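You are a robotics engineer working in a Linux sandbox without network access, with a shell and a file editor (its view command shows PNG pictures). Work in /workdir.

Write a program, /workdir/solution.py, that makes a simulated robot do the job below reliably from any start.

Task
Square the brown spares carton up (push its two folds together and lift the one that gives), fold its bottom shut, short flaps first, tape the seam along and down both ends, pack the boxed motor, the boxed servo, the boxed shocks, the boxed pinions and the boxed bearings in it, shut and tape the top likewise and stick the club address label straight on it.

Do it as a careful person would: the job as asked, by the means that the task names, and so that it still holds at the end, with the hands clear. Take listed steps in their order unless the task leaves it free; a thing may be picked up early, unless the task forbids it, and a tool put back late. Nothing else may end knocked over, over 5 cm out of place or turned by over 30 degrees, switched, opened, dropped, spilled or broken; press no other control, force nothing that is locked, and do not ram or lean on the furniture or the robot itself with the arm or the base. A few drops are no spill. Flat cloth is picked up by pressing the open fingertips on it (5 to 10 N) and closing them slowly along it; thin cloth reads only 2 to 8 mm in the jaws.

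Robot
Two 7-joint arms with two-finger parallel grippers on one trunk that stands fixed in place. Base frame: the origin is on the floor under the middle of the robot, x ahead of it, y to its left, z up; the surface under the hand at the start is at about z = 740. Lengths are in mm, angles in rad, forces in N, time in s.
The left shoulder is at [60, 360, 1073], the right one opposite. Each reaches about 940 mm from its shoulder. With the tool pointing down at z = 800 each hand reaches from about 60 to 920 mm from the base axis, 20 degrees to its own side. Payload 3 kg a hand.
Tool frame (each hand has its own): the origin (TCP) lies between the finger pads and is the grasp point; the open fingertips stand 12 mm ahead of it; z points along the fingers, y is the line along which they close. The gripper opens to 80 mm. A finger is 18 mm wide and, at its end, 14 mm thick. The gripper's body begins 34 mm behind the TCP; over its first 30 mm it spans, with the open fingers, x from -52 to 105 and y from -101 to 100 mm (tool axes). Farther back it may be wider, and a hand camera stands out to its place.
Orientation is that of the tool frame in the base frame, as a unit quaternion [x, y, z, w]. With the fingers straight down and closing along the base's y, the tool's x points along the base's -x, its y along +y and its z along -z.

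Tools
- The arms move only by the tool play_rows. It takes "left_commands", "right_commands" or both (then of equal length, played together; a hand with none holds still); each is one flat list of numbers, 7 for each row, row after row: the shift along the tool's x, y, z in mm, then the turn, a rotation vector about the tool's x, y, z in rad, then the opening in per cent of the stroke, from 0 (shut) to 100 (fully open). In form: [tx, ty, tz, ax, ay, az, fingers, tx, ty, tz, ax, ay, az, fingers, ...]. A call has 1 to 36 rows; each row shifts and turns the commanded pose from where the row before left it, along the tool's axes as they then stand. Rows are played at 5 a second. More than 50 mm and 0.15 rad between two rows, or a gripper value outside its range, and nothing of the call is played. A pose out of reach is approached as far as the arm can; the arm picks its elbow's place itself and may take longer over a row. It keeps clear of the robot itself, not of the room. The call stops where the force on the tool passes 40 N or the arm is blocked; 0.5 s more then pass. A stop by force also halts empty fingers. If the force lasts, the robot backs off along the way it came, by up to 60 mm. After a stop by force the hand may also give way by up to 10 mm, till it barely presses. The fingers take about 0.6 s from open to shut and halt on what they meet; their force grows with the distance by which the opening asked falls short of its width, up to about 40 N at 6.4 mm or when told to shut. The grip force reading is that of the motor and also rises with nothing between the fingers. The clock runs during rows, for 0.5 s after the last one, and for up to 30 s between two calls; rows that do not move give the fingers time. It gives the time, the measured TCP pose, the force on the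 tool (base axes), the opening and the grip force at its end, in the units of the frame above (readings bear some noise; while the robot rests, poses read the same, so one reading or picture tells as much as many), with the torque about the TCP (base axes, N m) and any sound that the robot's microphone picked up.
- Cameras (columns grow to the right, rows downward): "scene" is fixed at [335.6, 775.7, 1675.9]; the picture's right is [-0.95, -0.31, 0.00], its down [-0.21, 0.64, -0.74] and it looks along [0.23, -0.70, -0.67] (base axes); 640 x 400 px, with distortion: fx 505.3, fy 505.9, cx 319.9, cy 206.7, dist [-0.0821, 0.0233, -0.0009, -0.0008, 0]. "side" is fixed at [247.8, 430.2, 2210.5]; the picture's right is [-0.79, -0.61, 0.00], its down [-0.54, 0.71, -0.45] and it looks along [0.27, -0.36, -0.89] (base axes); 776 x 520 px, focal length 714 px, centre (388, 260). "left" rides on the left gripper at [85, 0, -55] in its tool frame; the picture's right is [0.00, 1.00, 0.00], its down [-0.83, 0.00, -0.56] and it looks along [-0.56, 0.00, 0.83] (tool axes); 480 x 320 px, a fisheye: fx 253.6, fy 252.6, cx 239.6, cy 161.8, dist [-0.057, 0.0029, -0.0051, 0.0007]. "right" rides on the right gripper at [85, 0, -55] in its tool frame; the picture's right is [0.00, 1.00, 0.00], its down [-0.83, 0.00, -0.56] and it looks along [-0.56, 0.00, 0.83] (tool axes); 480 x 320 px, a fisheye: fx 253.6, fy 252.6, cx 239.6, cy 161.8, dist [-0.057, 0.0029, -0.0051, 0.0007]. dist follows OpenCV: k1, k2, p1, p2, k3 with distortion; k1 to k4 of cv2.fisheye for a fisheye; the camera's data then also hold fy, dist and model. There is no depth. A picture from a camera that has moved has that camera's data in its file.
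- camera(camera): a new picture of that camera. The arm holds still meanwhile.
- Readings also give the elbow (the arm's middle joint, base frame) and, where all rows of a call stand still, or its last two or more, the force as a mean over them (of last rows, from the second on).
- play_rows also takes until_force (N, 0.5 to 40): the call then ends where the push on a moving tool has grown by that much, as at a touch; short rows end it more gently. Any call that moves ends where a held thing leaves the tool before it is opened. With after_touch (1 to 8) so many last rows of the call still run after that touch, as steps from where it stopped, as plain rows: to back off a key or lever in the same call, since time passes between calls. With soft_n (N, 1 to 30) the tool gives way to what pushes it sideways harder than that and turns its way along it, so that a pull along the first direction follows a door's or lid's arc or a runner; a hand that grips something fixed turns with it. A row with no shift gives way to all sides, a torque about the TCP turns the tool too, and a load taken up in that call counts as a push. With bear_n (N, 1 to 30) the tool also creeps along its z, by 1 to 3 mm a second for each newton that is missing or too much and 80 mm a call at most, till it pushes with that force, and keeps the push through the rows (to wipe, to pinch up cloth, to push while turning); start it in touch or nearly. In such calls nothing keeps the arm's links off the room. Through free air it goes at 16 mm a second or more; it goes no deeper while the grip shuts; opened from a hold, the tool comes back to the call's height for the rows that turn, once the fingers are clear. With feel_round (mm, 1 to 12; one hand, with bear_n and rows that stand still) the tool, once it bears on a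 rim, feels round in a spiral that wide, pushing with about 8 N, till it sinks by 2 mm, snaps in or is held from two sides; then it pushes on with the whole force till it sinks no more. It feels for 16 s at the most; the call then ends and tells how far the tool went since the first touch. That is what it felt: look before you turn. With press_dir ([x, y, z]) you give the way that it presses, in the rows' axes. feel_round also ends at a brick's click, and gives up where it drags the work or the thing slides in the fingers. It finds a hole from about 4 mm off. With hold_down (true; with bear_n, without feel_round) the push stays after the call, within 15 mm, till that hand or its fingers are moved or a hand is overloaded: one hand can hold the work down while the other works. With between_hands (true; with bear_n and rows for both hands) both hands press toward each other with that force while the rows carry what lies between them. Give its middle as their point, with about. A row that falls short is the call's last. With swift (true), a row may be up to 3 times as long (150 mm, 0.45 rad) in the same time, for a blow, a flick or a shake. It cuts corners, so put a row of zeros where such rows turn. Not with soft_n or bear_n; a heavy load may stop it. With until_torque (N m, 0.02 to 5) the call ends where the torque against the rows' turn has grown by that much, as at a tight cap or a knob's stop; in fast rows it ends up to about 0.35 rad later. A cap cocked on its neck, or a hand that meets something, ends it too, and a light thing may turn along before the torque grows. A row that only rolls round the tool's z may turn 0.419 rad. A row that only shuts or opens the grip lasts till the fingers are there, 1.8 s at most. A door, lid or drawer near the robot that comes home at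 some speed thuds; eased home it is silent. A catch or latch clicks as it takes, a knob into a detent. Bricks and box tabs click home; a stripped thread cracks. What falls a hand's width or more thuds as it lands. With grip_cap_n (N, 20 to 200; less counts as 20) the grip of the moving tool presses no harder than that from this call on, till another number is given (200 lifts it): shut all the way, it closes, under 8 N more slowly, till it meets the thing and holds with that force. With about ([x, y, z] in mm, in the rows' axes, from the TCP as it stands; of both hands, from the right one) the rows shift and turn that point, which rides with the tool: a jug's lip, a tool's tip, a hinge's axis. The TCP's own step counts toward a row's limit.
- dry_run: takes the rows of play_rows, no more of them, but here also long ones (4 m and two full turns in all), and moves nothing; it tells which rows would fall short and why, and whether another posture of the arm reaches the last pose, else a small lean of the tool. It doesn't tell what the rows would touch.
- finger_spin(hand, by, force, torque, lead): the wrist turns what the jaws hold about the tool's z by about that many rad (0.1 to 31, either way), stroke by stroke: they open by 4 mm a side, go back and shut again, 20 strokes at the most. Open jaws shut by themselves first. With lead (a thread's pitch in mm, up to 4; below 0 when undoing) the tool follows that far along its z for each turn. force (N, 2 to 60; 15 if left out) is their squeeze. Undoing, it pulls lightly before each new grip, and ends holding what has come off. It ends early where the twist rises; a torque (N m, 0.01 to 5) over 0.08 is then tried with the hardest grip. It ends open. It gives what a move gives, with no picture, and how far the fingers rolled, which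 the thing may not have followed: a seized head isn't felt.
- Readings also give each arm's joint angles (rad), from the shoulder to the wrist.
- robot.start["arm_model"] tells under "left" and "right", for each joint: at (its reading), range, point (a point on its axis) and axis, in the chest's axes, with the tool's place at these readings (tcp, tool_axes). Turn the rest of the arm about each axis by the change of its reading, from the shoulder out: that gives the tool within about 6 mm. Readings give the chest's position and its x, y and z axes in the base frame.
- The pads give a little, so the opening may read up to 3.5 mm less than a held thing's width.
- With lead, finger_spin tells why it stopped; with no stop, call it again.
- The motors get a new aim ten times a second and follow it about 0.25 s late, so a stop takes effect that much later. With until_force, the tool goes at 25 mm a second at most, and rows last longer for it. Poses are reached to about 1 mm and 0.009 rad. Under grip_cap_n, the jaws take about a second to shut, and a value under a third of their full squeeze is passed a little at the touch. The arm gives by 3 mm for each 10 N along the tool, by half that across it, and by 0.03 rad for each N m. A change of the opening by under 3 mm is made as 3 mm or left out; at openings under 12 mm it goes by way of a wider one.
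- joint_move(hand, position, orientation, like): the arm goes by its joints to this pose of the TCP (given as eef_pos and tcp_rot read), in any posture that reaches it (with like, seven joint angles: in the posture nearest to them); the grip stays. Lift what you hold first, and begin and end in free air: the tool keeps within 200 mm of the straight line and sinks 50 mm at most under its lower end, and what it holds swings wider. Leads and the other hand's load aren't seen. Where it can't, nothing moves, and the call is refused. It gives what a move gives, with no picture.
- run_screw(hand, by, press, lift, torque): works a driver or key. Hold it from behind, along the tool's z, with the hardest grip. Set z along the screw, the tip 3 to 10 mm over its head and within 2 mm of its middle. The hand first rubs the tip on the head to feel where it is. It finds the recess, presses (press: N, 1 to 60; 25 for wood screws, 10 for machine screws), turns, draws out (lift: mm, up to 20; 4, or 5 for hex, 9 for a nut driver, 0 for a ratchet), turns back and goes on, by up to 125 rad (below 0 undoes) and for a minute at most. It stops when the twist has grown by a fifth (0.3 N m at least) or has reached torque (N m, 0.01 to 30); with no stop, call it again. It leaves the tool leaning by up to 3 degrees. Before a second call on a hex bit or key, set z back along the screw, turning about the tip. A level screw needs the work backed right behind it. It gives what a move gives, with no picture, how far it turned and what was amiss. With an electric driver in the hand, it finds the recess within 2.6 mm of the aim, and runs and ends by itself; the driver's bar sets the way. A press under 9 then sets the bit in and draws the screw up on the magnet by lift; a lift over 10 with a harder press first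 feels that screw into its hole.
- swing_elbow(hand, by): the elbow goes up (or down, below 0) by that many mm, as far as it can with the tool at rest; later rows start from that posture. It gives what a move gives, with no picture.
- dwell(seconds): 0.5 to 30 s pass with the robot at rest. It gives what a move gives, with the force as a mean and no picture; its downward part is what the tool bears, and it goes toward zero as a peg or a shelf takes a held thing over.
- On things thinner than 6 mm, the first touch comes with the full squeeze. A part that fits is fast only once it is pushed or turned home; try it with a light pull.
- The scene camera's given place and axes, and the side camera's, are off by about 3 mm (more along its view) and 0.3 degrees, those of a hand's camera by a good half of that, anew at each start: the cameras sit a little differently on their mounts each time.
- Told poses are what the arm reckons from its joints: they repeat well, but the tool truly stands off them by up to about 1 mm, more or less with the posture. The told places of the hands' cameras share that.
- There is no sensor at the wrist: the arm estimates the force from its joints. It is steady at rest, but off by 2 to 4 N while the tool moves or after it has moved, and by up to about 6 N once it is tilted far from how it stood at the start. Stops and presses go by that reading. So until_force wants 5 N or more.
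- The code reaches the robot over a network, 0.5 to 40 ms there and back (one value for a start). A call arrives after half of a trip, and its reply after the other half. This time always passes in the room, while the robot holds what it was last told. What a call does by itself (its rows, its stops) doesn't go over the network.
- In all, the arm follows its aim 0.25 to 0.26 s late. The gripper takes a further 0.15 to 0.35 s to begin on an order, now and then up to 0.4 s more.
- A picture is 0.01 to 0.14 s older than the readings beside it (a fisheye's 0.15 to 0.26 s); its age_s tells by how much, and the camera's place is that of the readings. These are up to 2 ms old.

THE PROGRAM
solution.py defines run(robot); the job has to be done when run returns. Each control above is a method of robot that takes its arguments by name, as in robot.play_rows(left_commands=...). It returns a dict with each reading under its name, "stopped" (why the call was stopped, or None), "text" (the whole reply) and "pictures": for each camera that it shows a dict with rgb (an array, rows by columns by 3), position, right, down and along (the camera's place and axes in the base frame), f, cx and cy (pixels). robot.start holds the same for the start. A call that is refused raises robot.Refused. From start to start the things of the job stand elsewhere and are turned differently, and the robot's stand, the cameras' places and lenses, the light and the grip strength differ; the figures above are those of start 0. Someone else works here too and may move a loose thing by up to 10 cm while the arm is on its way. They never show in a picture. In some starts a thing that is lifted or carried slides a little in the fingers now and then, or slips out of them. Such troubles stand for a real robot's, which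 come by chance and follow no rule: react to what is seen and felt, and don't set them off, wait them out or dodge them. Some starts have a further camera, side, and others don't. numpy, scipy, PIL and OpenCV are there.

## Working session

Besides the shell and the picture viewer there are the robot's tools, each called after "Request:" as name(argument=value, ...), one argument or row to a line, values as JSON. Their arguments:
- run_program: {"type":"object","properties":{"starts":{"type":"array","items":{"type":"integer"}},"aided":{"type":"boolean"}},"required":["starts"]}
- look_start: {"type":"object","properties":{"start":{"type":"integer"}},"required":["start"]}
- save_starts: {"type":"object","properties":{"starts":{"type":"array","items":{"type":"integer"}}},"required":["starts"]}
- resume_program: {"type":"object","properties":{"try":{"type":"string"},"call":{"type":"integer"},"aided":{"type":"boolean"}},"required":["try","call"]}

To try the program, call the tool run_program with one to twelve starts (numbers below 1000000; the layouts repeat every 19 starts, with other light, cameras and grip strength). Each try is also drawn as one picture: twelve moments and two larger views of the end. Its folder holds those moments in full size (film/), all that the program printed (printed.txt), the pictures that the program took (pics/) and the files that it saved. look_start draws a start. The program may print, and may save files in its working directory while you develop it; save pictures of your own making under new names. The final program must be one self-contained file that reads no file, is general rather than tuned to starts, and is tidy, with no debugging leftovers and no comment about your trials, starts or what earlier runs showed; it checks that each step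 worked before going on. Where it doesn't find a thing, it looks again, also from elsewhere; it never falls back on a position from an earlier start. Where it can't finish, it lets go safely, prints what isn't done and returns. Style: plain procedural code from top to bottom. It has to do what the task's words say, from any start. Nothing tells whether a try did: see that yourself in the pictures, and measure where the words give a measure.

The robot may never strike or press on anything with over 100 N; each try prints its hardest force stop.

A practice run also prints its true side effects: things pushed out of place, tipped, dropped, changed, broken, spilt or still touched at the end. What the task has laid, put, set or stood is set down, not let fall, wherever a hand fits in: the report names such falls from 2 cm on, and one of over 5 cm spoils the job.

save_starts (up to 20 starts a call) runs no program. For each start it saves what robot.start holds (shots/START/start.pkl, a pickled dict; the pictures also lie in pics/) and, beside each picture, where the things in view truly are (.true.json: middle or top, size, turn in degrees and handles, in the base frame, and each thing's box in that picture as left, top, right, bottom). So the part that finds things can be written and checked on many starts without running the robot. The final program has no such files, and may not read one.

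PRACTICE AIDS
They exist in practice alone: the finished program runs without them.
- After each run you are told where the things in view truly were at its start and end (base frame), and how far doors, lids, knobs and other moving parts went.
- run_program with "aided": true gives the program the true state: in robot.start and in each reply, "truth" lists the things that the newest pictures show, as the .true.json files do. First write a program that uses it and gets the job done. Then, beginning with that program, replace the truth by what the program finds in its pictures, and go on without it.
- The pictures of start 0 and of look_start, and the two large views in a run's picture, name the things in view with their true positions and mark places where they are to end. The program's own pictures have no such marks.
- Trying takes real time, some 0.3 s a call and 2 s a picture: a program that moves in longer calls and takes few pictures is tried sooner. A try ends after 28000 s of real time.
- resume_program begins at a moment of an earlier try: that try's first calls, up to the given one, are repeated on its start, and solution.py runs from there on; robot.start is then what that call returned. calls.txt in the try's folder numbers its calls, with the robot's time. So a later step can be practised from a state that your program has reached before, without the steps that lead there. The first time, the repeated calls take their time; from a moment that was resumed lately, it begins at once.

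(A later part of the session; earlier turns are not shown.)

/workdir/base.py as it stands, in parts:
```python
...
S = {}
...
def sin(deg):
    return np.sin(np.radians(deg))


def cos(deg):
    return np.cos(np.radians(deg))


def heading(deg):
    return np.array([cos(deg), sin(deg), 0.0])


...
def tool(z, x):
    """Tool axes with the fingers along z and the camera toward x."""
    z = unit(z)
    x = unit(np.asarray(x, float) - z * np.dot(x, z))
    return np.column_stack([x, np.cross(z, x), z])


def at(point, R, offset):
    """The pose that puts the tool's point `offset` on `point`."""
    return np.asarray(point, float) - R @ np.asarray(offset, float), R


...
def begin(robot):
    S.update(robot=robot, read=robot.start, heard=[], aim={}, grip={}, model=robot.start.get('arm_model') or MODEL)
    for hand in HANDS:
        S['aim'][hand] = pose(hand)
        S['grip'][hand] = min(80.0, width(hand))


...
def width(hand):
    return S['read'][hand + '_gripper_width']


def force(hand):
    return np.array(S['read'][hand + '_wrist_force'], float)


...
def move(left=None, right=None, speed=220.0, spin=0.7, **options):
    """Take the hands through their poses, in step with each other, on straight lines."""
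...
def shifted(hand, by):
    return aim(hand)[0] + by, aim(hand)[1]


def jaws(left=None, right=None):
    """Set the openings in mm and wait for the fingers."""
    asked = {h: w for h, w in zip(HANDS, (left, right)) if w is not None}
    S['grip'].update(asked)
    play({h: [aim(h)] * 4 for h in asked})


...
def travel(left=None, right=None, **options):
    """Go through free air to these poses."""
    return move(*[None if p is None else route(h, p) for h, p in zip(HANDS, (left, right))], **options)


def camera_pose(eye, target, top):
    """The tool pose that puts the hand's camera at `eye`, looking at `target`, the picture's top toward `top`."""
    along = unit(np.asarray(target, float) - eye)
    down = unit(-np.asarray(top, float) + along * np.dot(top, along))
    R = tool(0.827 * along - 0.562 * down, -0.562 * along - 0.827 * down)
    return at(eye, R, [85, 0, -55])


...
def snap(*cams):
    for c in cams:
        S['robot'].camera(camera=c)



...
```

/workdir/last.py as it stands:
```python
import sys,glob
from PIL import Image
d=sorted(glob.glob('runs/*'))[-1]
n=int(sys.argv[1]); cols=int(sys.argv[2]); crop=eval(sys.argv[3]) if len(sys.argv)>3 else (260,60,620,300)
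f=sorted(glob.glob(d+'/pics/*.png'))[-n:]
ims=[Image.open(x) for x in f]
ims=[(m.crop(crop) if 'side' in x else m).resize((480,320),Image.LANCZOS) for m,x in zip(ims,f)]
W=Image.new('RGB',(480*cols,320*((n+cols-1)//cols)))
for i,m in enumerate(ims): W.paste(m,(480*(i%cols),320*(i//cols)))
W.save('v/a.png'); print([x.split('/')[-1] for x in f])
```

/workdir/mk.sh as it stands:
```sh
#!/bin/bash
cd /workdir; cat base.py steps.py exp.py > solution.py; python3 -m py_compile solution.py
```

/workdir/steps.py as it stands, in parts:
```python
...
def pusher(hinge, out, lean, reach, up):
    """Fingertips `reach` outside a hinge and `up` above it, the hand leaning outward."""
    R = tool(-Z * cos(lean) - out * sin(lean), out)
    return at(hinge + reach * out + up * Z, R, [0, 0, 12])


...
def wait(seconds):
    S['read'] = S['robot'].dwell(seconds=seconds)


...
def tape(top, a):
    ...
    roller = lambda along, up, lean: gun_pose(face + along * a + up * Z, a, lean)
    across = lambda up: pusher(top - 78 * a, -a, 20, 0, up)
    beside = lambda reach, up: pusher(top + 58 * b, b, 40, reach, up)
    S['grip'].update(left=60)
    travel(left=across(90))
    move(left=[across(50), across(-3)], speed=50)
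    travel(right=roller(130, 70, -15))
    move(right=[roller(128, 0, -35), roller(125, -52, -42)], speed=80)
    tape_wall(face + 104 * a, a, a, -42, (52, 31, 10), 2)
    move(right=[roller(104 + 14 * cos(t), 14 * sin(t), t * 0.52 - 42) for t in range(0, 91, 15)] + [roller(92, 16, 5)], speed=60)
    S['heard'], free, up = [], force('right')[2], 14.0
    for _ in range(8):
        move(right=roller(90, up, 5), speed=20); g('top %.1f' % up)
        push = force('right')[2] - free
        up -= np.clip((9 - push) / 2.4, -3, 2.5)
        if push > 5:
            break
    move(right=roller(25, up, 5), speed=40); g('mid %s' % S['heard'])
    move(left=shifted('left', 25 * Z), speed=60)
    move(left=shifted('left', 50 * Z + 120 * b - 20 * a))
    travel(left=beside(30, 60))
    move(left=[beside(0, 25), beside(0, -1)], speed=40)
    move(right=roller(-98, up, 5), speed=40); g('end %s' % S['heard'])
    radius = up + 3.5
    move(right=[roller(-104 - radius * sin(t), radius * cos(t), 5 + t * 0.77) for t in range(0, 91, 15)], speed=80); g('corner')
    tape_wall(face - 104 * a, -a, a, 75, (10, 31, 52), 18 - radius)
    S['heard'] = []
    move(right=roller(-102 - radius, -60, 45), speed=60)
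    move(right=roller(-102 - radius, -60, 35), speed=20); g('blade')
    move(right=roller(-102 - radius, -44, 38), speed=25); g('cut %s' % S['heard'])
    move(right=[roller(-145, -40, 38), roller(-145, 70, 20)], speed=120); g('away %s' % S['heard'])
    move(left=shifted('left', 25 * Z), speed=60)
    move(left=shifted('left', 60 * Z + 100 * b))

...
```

```bash
cd /workdir && python3 last.py 4 2
```

```text
['320_left.png', '325_left.png', '329_left.png', '332_left.png']
```

View /workdir/v/a.png

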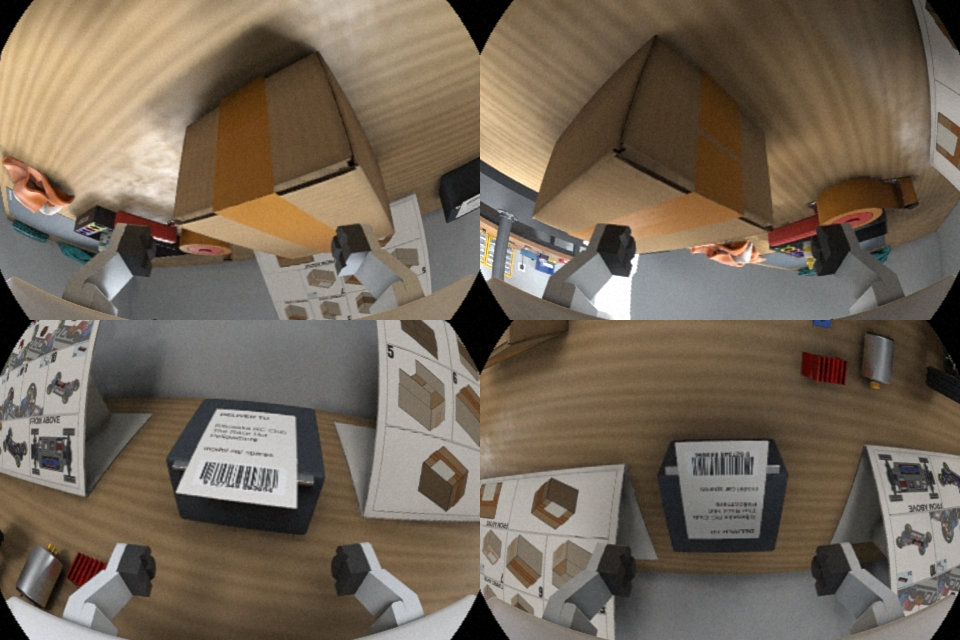

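```bash
cd /workdir; sed -i 's/-42, (52, 31, 10), 2)/-42, (47, 31, 10), 0)/; s/75, (10, 31, 52)/75, (10, 31, 47)/' steps.py; cat > exp.py <<'E'
STAGE=0
FAKE=False
def lab(tag):
    snap('right'); wait(.5)
    t=[t for t in S['read'].get('truth',[]) if not FAKE and t['name']=='club address label']
    print(tag, t and (t[0]['centre'],t[0]['yaw'],t[0]['tilt'],t[0]['size']), width('left'), np.round(force('left')), S['heard']); S['heard']=[]
def run(robot):
    begin(robot)
    top=np.array([572,-91,843.])
    c=np.array([848,153,815.]); f=heading(1); pitch=45
    R=tool(f*cos(pitch)-Z*sin(pitch),np.cross(Z,f))
    tips=lambda d,up: at(c+(d-57)*f+up*Z,R,[0,0,12])
    S['grip'].update(left=40,right=80)
    travel(right=pusher(np.array([680,-150,843]),-Y,10,0,200))
    travel(left=tips(-40,120),right=camera_pose(np.array([760,-20,930.]),[790,153,830],-Z))
    move(left=[tips(-25,0),tips(19,0)],speed=80); lab('in')
    jaws(left=0); lab('shut')
    move(left=tips(19,15),speed=30); lab('up15')
    move(left=tips(15,40),speed=30); lab('up40')
    move(left=tips(10,80),speed=30); lab('up80')
    move(left=tips(-20,130),speed=30); lab('up130')
E
./mk.sh; python3 fake.py 8 2>&1 | head
```

```text
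in [] 40.0 [0. 0. 0.] []
shut [] 0.0 [0. 0. 0.] []
up15 [] 0.0 [0. 0. 0.] []
up40 [] 0.0 [0. 0. 0.] []
up80 [] 0.0 [0. 0. 0.] []
up130 [] 0.0 [0. 0. 0.] []
fake time 20.0 calls 14
```

```bash
cd /workdir && sed -i 's/\[760,-20,930.\]/[770,-80,920.]/' exp.py && ./mk.sh; python3 fake.py 8 2>&1 | grep fake
```

```text
fake time 20.0 calls 14
```

Request:
resume_program(
  try="057_start8",
  call=283,
  aided=true,
)

```text
start 8: the program ran to its end; ended at 608 s after 20 calls; force stops 0; side effects: club label is still touched; boxed motor was let fall 3 cm into its place; boxed servo was let fall 5 cm into its place; boxed shocks was let fall 5 cm into its place; picture: runs/058_start8/film.png
truly, at the start (base frame, mm): brown spares carton middle [549.0, -82.0, 742.0], turned -92.0 degrees; boxed motor middle [483.0, 188.0, 760.0], turned 128.0 degrees; brown spares carton inside top [504.0, -81.0, 813.0], turned -92.0 degrees; boxed servo middle [605.0, 142.0, 753.0], turned -39.0 degrees; boxed shocks middle [710.0, 103.0, 751.0], turned 34.0 degrees; boxed pinions middle [419.0, 65.0, 750.0], turned -47.0 degrees; boxed bearings middle [762.0, -72.0, 752.0], turned -163.0 degrees; club address label middle [848.0, 153.0, 815.0], turned -89.0 degrees; brown spares carton back top flap middle [630.0, -225.0, 751.0], turned to 0.0 degrees (shut 90.0, open 0.0); brown spares carton right top flap middle [625.0, -255.0, 744.0], turned to -0.0 degrees (shut 90.0, open 0.0); brown spares carton back wall middle [544.0, -222.0, 751.0], turned to 178.0 degrees (shut 90.0, open 0.0); brown spares carton right wall middle [543.0, -253.0, 744.0], turned to 2.0 degrees (shut 90.0, open 0.0); red tape gun middle [674.0, -398.0, 769.0], turned 10.0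 degrees; brown spares carton front top flap middle [635.0, -85.0, 742.0], turned to 0.0 degrees (shut 90.0, open 0.0); brown spares carton back bottom flap middle [458.0, -219.0, 751.0], turned to 0.0 degrees (shut 90.0, open 0.0); brown spares carton left top flap middle [632.0, -55.0, 748.0], turned to 0.0 degrees (shut 90.0, open 0.0)
truly, at the end (base frame, mm): brown spares carton middle [572.0, -163.0, 792.0], turned 180.0 degrees; club address label middle [793.0, 153.0, 912.0], turned -89.0 degrees; brown spares carton left top flap middle [639.0, -91.0, 839.0], turned to 90.0 degrees (shut 90.0, open 0.0); brown spares carton left wall middle [674.0, -91.0, 792.0], turned to 89.7 degrees (shut 90.0, open 0.0); label feeder middle [874.0, 153.0, 777.0], turned -89.0 degrees; red finned motor clamp middle [732.0, 257.0, 757.0], turned -90.0 degrees; brown spares carton back top flap middle [572.0, -55.0, 843.0], turned to 90.3 degrees (shut 90.0, open 0.0); brown spares carton back wall middle [572.0, -19.0, 792.0], turned to 90.3 degrees (shut 90.0, open 0.0); silver buggy motor middle [712.0, 321.0, 758.0], turned 0.0 degrees; brown spares carton front top flap middle [573.0, -127.0, 843.0], turned to 90.3 degrees (shut 90.0, open 0.0); carton leaflet middle [961.0, -172.0, 873.0], turned -87.0 degrees; blue battery strap middle [598.0, 255.0, 747.0], turned 0.0 degrees; brown spares carton right top flap middle [506.0, -91.0, 839.0], turned to 90.0 degrees (shut 90.0, open 0.0); rear right buggy wheel middle [707.0, 415.0, 802.0], turned to -0.0 degrees (shut 0.0, open 360.0); long stick pack middle [578.0, 319.0, 752.0], turned 0.0 degrees; brown spares carton right wall middle [471.0, -91.0, 792.0], turned to 89.7 degrees (shut 90.0, open 0.0)
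truly, parts that move: brown spares carton back top flap turns from 90 (shut) to 0 (open) degrees: 0 at the start, 0 to 90.3 on the way, 90.3 at the end; brown spares carton right top flap turns from 90 (shut) to 0 (open) degrees: -0 at the start, -0 to 90 on the way, 90 at the end; brown spares carton back wall turns from 90 (shut) to 0 (open) degrees: 178 at the start, 90.3 to 178 on the way, 90.3 at the end; brown spares carton right wall turns from 90 (shut) to 0 (open) degrees: 2 at the start, 2 to 89.7 on the way, 89.7 at the end; brown spares carton front top flap turns from 90 (shut) to 0 (open) degrees: 0 at the start, 0 to 90.3 on the way, 90.3 at the end; brown spares carton back bottom flap turns from 90 (shut) to 0 (open) degrees: 0 at the start, 0 to 0 on the way, 0 at the end; brown spares carton left top flap turns from 90 (shut) to 0 (open) degrees: 0 at the start, 0 to 90 on the way, 90 at the end; brown spares carton left wall turns from 90 (shut) to 0 (open) degrees: 89.7 at the start, 89.7 to 89.7 on the way, 89.7 at the end
in ([848.0, 153.0, 815.0], -89.0, 0, [76.0, 114.0, 0.0]) 40.1 [-1. -1. -1.] []
shut ([851.0, 153.0, 825.0], -89.0, 0, [76.0, 114.0, 0.0]) 3.4 [-2.  1. 17.] []
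up15 ([850.0, 153.0, 829.0], -89.0, 0, [76.0, 114.0, 0.0]) 0.4 [ 1. -0. -1.] []
up40 ([844.0, 153.0, 841.0], -89.0, 28, [76.0, 114.0, 0.0]) 0.4 [ 1. -1. -1.] []
up80 ([824.0, 153.0, 862.0], -89.0, 55, [76.0, 114.0, 0.0]) 0.4 [ 0. -2. -1.] []
up130 ([793.0, 153.0, 912.0], -89.0, 55, [76.0, 114.0, 0.0]) 0.4 [ 0. -1. -2.] []
```

```bash
cd /workdir && python3 last.py 6 3
```

```text
['339_right.png', '342_right.png', '345_right.png', '348_right.png', '351_right.png', '354_right.png']
```

View /workdir/v/a.png

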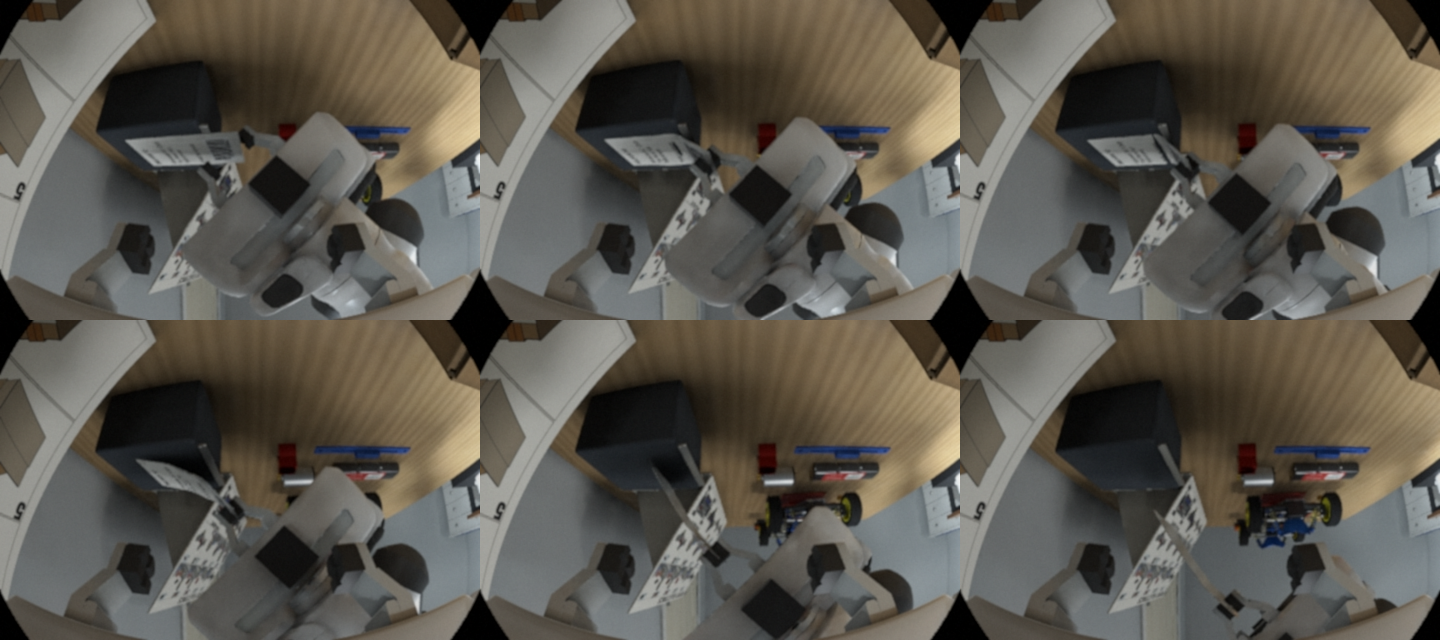

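```bash
cd /workdir && tail -1 runs/058_start8/calls.txt; cat > exp.py <<'E'
STAGE=0
FAKE=False
def lab(tag,cam='right'):
    snap(cam); wait(.5)
    t=[t for t in S['read'].get('truth',[]) if not FAKE and t['name']=='club address label']
    print(tag, t and (t[0]['centre'],t[0]['yaw'],t[0]['tilt']), width('left'), np.round(force('left')),np.round(force('right')), S['heard']); S['heard']=[]
def run(robot):
    begin(robot)
    top=np.array([572,-91,843.]); a=X; b=Y; pitch=45
    spot=top+28*b+2.5*Z
    R=tool(a*cos(pitch)-Z*sin(pitch),b)
    held=lambda t,up=0: at(spot+57*a+94*(-a*cos(t)+Z*sin(t))+up*Z,R,[0,0,12])
    S['grip'].update(left=0,right=40)
    travel(right=camera_pose(np.array([760,-200,1000.]),[930,-170,850],Z)); snap('right')
    travel(right=camera_pose(np.array([590,-290,930.]),[570,-60,860],-Z))
    move(left=shifted('left',50*Z))
    travel(left=held(56,40)); lab('over')
    move(left=held(56,0),speed=30); lab('touch')
    move(left=[held(t) for t in range(56,29,-4)],speed=30); lab('32')
    move(left=[held(t) for t in np.linspace(32,9,6)],speed=30); lab('9')
    press=lambda x,up: pusher(spot+x*a,a,28,0,up+4)
    travel(right=pusher(spot+120*a-120*b,heading(-45),15,0,120))
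    travel(right=press(44,40)); move(right=press(44,-3),speed=30); lab('pressed','left')
    S['grip'].update(left=14)
    move(left=shifted('left',5*Z+4*a),speed=10); jaws(left=14); lab('open','left')
    move(left=shifted('left',-40*a+5*Z),speed=20); lab('back','left')
    move(left=shifted('left',-80*a+60*Z),speed=80); 
    move(right=press(0,-3),speed=30); lab('wiped','left')
    move(right=press(-48,-3),speed=30); lab('wiped','left')
    move(right=press(-48,60),speed=60); lab('end','left')
E
./mk.sh; python3 fake.py 8 2>&1 | grep fake
```

```text
303 607.8 s dwell
   [fake] call 1 [] right margin 0.00 J2 miss 120 [ 1.1  1.7 -1.4  1.8  0.2 -0.6 -1.6]
   [fake] call 2 [] right margin 0.00 J2 miss 161 [-0.9  0.4  1.1  2.3  0.5  0.7 -1.9]
fake time 43.5 calls 27
```

```bash
cd /workdir && ls && cat mk.sh && cat base.py
```

```text
__pycache__
base.py
exp.py
exp_keep.py
fake.py
ik.py
kin.py
last.py
lastm.sh
mk.sh
mont.py
pics
runs
shots
solution.py
start0
steps.py
t.py
things.py
v
vis.py
#!/bin/bash
cd /workdir; cat base.py steps.py exp.py > solution.py; python3 -m py_compile solution.py
import numpy as np
import cv2
from scipy.spatial.transform import Rotation as Rot

X, Y, Z = np.eye(3)
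TABLE = 740.0
HANDS = ('left', 'right')
SIDE = {'left': 1, 'right': -1}
S = {}


class Failed(Exception):
    pass


def unit(v):
    v = np.asarray(v, float)
    return v / np.linalg.norm(v)


def rot(axis, deg):
    return Rot.from_rotvec(unit(axis) * np.radians(deg)).as_matrix()


def sin(deg):
    return np.sin(np.radians(deg))


def cos(deg):
    return np.cos(np.radians(deg))


def heading(deg):
    return np.array([cos(deg), sin(deg), 0.0])


def wrap(deg, period=360.0):
    return (deg + period / 2) % period - period / 2


def tool(z, x):
    """Tool axes with the fingers along z and the camera toward x."""
    z = unit(z)
    x = unit(np.asarray(x, float) - z * np.dot(x, z))
    return np.column_stack([x, np.cross(z, x), z])


def at(point, R, offset):
    """The pose that puts the tool's point `offset` on `point`."""
    return np.asarray(point, float) - R @ np.asarray(offset, float), R


DOWN = tool(-Z, -X)


def begin(robot):
    S.update(robot=robot, read=robot.start, heard=[], aim={}, grip={}, model=robot.start.get('arm_model') or MODEL)
    for hand in HANDS:
        S['aim'][hand] = pose(hand)
        S['grip'][hand] = min(80.0, width(hand))


def pose(hand):
    r = S['read']
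    return np.array(r[hand + '_eef_pos'], float), Rot.from_quat(r[hand + '_tcp_rot']).as_matrix()


def aim(hand):
    return S['aim'][hand]


def width(hand):
    return S['read'][hand + '_gripper_width']


def force(hand):
    return np.array(S['read'][hand + '_wrist_force'], float)


def heard(reply):
    lines = [line[6:] for line in reply['text'].split('\n') if line.startswith('heard:')]
    return [sound.strip() for line in lines for sound in line.split(',')]


def between(a, b, share):
    turn = Rot.from_matrix(a[1].T @ b[1]).as_rotvec()
    return a[0] + (b[0] - a[0]) * share, a[1] @ Rot.from_rotvec(turn * share).as_matrix()


def gap(a, b):
    return np.linalg.norm(b[0] - a[0]), Rot.from_matrix(a[1].T @ b[1]).magnitude()


def move(left=None, right=None, speed=220.0, spin=0.7, **options):
    """Take the hands through their poses, in step with each other, on straight lines."""
    paths = {h: ([p] if isinstance(p[0], np.ndarray) else list(p)) for h, p in zip(HANDS, (left, right)) if p is not None}
    legs = max(len(p) for p in paths.values())
    paths = {h: [aim(h)] + p + [p[-1]] * (legs - len(p)) for h, p in paths.items()}
    times = [0.0]
    for k in range(legs):
        gaps = [gap(p[k], p[k + 1]) for p in paths.values()]
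        times.append(times[-1] + max(max(d / speed, a / spin, 1e-4) for d, a in gaps))
    count = max(1, int(np.ceil(times[-1] * 5)))
    marks = np.interp(np.linspace(0, times[-1], count + 1)[1:], times, np.arange(legs + 1))
    dense = {h: [between(p[min(int(m), legs - 1)], p[min(int(m), legs - 1) + 1], m - min(int(m), legs - 1))
                 for m in marks] for h, p in paths.items()}
    return play(dense, **options)


def play(dense, **options):
    """Play poses row by row. Returns why the robot stopped, or None."""
    count = len(next(iter(dense.values())))
    size = int(np.ceil(count / np.ceil(count / 36)))
    for first in range(0, count, size):
        commands = {}
        for hand, path in dense.items():
            p, R = aim(hand)
            rows = []
            for q, Q in path[first:first + size]:
                rows += [*(R.T @ (q - p)), *Rot.from_matrix(R.T @ Q).as_rotvec(), S['grip'][hand] / 0.8]
                p, R = q, Q
            commands[hand + '_commands'] = [float(v) for v in rows]
            S['aim'][hand] = p, R
        S['read'] = S['robot'].play_rows(**commands, **options)
        S['heard'] += heard(S['read'])
        odd = [l for l in S['read']['text'].split('\n') if not l.startswith(('clock', 'left_', 'right_', 'chest', 'left joints', 'right joints'))]
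        odd = [l for l in odd if l and not l.startswith(('stops so far','heard'))]
        if odd and not options.get('until_force'): print('  !!', ' | '.join(odd)[:200])
        if 'out of reach' in S['read']['text']:
            joints('reach'); raise Failed('out of reach')
        if S['read']['stopped']:
            for hand in dense:
                S['aim'][hand] = pose(hand)
            return S['read']['stopped']
    return None


def go(hand, target, **options):
    return move(**{hand: target}, **options)


def shifted(hand, by):
    return aim(hand)[0] + by, aim(hand)[1]


def jaws(left=None, right=None):
    """Set the openings in mm and wait for the fingers."""
    asked = {h: w for h, w in zip(HANDS, (left, right)) if w is not None}
    S['grip'].update(asked)
    play({h: [aim(h)] * 4 for h in asked})


def arm(hand, angles):
    """The tool's pose and the arm's Jacobian at these joint angles."""
    model = S['model'][hand]
    R, t, points, axes = np.eye(3), np.array(S['read']['chest position'], float), [], []
    for point, axis, turn in zip(model['point'], model['axis'], np.subtract(angles, model['at'])):
        points.append(R @ point + t)
        axes.append(R @ axis)
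        R = R @ rot(axis, np.degrees(turn))
        t = points[-1] - R @ point
    tcp = R @ model['tcp'] + t
    return tcp, R @ np.transpose(model['tool_axes']), np.hstack([np.cross(axes, tcp - points) / 300, axes]).T


def route(hand, target, steps=24):
    """A straight way to a pose on which the wrist rolls the way round that its range allows."""
    p, R = aim(hand)
    normal = np.cross(R[:, 2], target[1][:, 2])
    tilt = normal / max(np.linalg.norm(normal), 1e-9) * np.arctan2(np.linalg.norm(normal), R[:, 2] @ target[1][:, 2])
    left_over = (Rot.from_rotvec(tilt).as_matrix() @ R).T @ target[1]
    roll = np.degrees(np.arctan2(left_over[1, 0], left_over[0, 0]))
    way = lambda roll: [(p + (target[0] - p) * s, Rot.from_rotvec(tilt * s).as_matrix() @ R @ rot(Z, roll * s))
                        for s in np.linspace(0, 1, steps + 1)[1:]]
    angles = np.array(S['read'][hand + '_joint angles'], float)
    for q, Q in way(roll):
        tcp, axes, J = arm(hand, angles)
        error = np.r_[(q - tcp) / 300, Rot.from_matrix(Q @ axes.T).as_rotvec()]
        angles += J.T @ np.linalg.solve(J @ J.T + 1e-3 * np.eye(6), error)
    turns = round((angles[6] - np.mean(S['model'][hand]['range'][6])) / (2 * np.pi))
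    return way(roll - 360 * turns * np.sign(arm(hand, angles)[2][3:, 6] @ target[1][:, 2]))


def travel(left=None, right=None, **options):
    """Go through free air to these poses."""
    return move(*[None if p is None else route(h, p) for h, p in zip(HANDS, (left, right))], **options)


def camera_pose(eye, target, top):
    """The tool pose that puts the hand's camera at `eye`, looking at `target`, the picture's top toward `top`."""
    along = unit(np.asarray(target, float) - eye)
    down = unit(-np.asarray(top, float) + along * np.dot(top, along))
    R = tool(0.827 * along - 0.562 * down, -0.562 * along - 0.827 * down)
    return at(eye, R, [85, 0, -55])


# ---- dev
MODEL = {'left': {'at': [0.27384, -0.08866, 0.08796, 2.13663, 0.00873, 1.09397, 0.35762], 'range': [[-2.86234, 2.86234], [-1.72788, 1.72788], [-2.86234, 2.86234], [0.10472, 3.03687], [-2.86234, 2.86234], [-0.57596, 3.12414], [-3.64774, 2.07694]], 'point': [[60.0, 360.0, 0.0], [60.0, 360.0, 0.0], [33.1, 367.6, 314.8], [109.9, 338.5, 322.0], [464.7, 205.2, 218.8], [464.7, 205.2, 218.8], [547.0, 174.4, 111.8]], 'axis': [[0.0, 0.0, -1.0], [0.2705, 0.9627, 0.0], [0.0853, -0.024, -0.9961], [0.3536, 0.9354, 0.0078], [-0.832, 0.3107, 0.4595], [0.3498, 0.9368, -0.0001], [0.0007, -0.0002, 1.0]], 'slides': [False, False, False, False, False, False, False], 'tcp': [547.0, 174.4, 11.8], 'tool_axes': [[-1.0, -0.0002, 0.0007], [-0.0001, 1.0, 0.0002], [-0.0007, 0.0002, -1.0]]}, 'right': {'at': [0.14905, 0.19443, 0.08168, 2.01498, -0.01955, 0.93305, 0.23981], 'range': [[-2.86234, 2.86234], [-1.72788, 1.72788], [-2.86234, 2.86234], [0.10472, 3.03687], [-2.86234, 2.86234], [-0.57596, 3.12414], [-3.64774, 2.07694]], 'point': [[60.0, -360.0, 0.0], [60.0, -360.0, 0.0], [120.4, -350.9, 310.0], [199.1, -332.3, 294.2], [546.8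, -248.6, 131.7], [546.8, -248.6, 131.7], [632.3, -227.6, 24.7]], 'axis': [[0.0, 0.0, 1.0], [-0.1485, 0.9889, 0.0], [0.191, 0.0287, 0.9812], [-0.2271, 0.9737, 0.0158], [0.7801, 0.1916, -0.5955], [-0.2385, 0.9711, 0.0], [-0.0001, 0.0, -1.0]], 'slides': [False, False, False, False, False, False, False], 'tcp': [632.3, -227.6, -75.3], 'tool_axes': [[-1.0, -0.001, 0.0001], [-0.001, 1.0, 0.0], [-0.0001, 0.0, -1.0]]}}
def show(tag=''):
    r = S['read']
    out = [tag]
    for t in r.get('truth', []):
        n = t['name']
        if 'carton' in n and 'leaflet' not in n:
            n = n.replace('brown spares carton', '').strip()
            if 'now' in t:
                out.append(''.join(w[0] for w in n.replace('back', 'K').split()) + '=%d' % round(t['now']))
            elif not n:
                out.append('C%s y%d t%d' % ([int(x) for x in t['centre']], t['yaw'], t['tilt']))
            elif n == 'inside':
                out.append('I%s y%d' % ([int(x) for x in t['top']], t['yaw']))
    print(out[0], ' '.join(sorted(out[1:])), '| L', np.round(force('left')).astype(int), 'R', np.round(force('right')).astype(int))


def joints(tag=''):
    print(tag, [np.round(S['read'][h + '_joint angles'], 1).tolist() for h in HANDS], [np.round(pose(h)[0] - aim(h)[0]).tolist() for h in HANDS])


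def snap(*cams):
    for c in cams:
        S['robot'].camera(camera=c)



def truth(name):
    return [t for t in S['read']['truth'] if t['name'] == name][0]


def box_now():
    t = truth('brown spares carton inside'); f = truth('brown spares carton')
    w = [x['now'] for x in S['read']['truth'] if x['name'].endswith(('left wall', 'right wall'))]
    c = np.array([*t['top'][:2], 0.0])
    return c + 70 * cos(w[0] if w else 90) * heading(t['yaw']), t['yaw']
```

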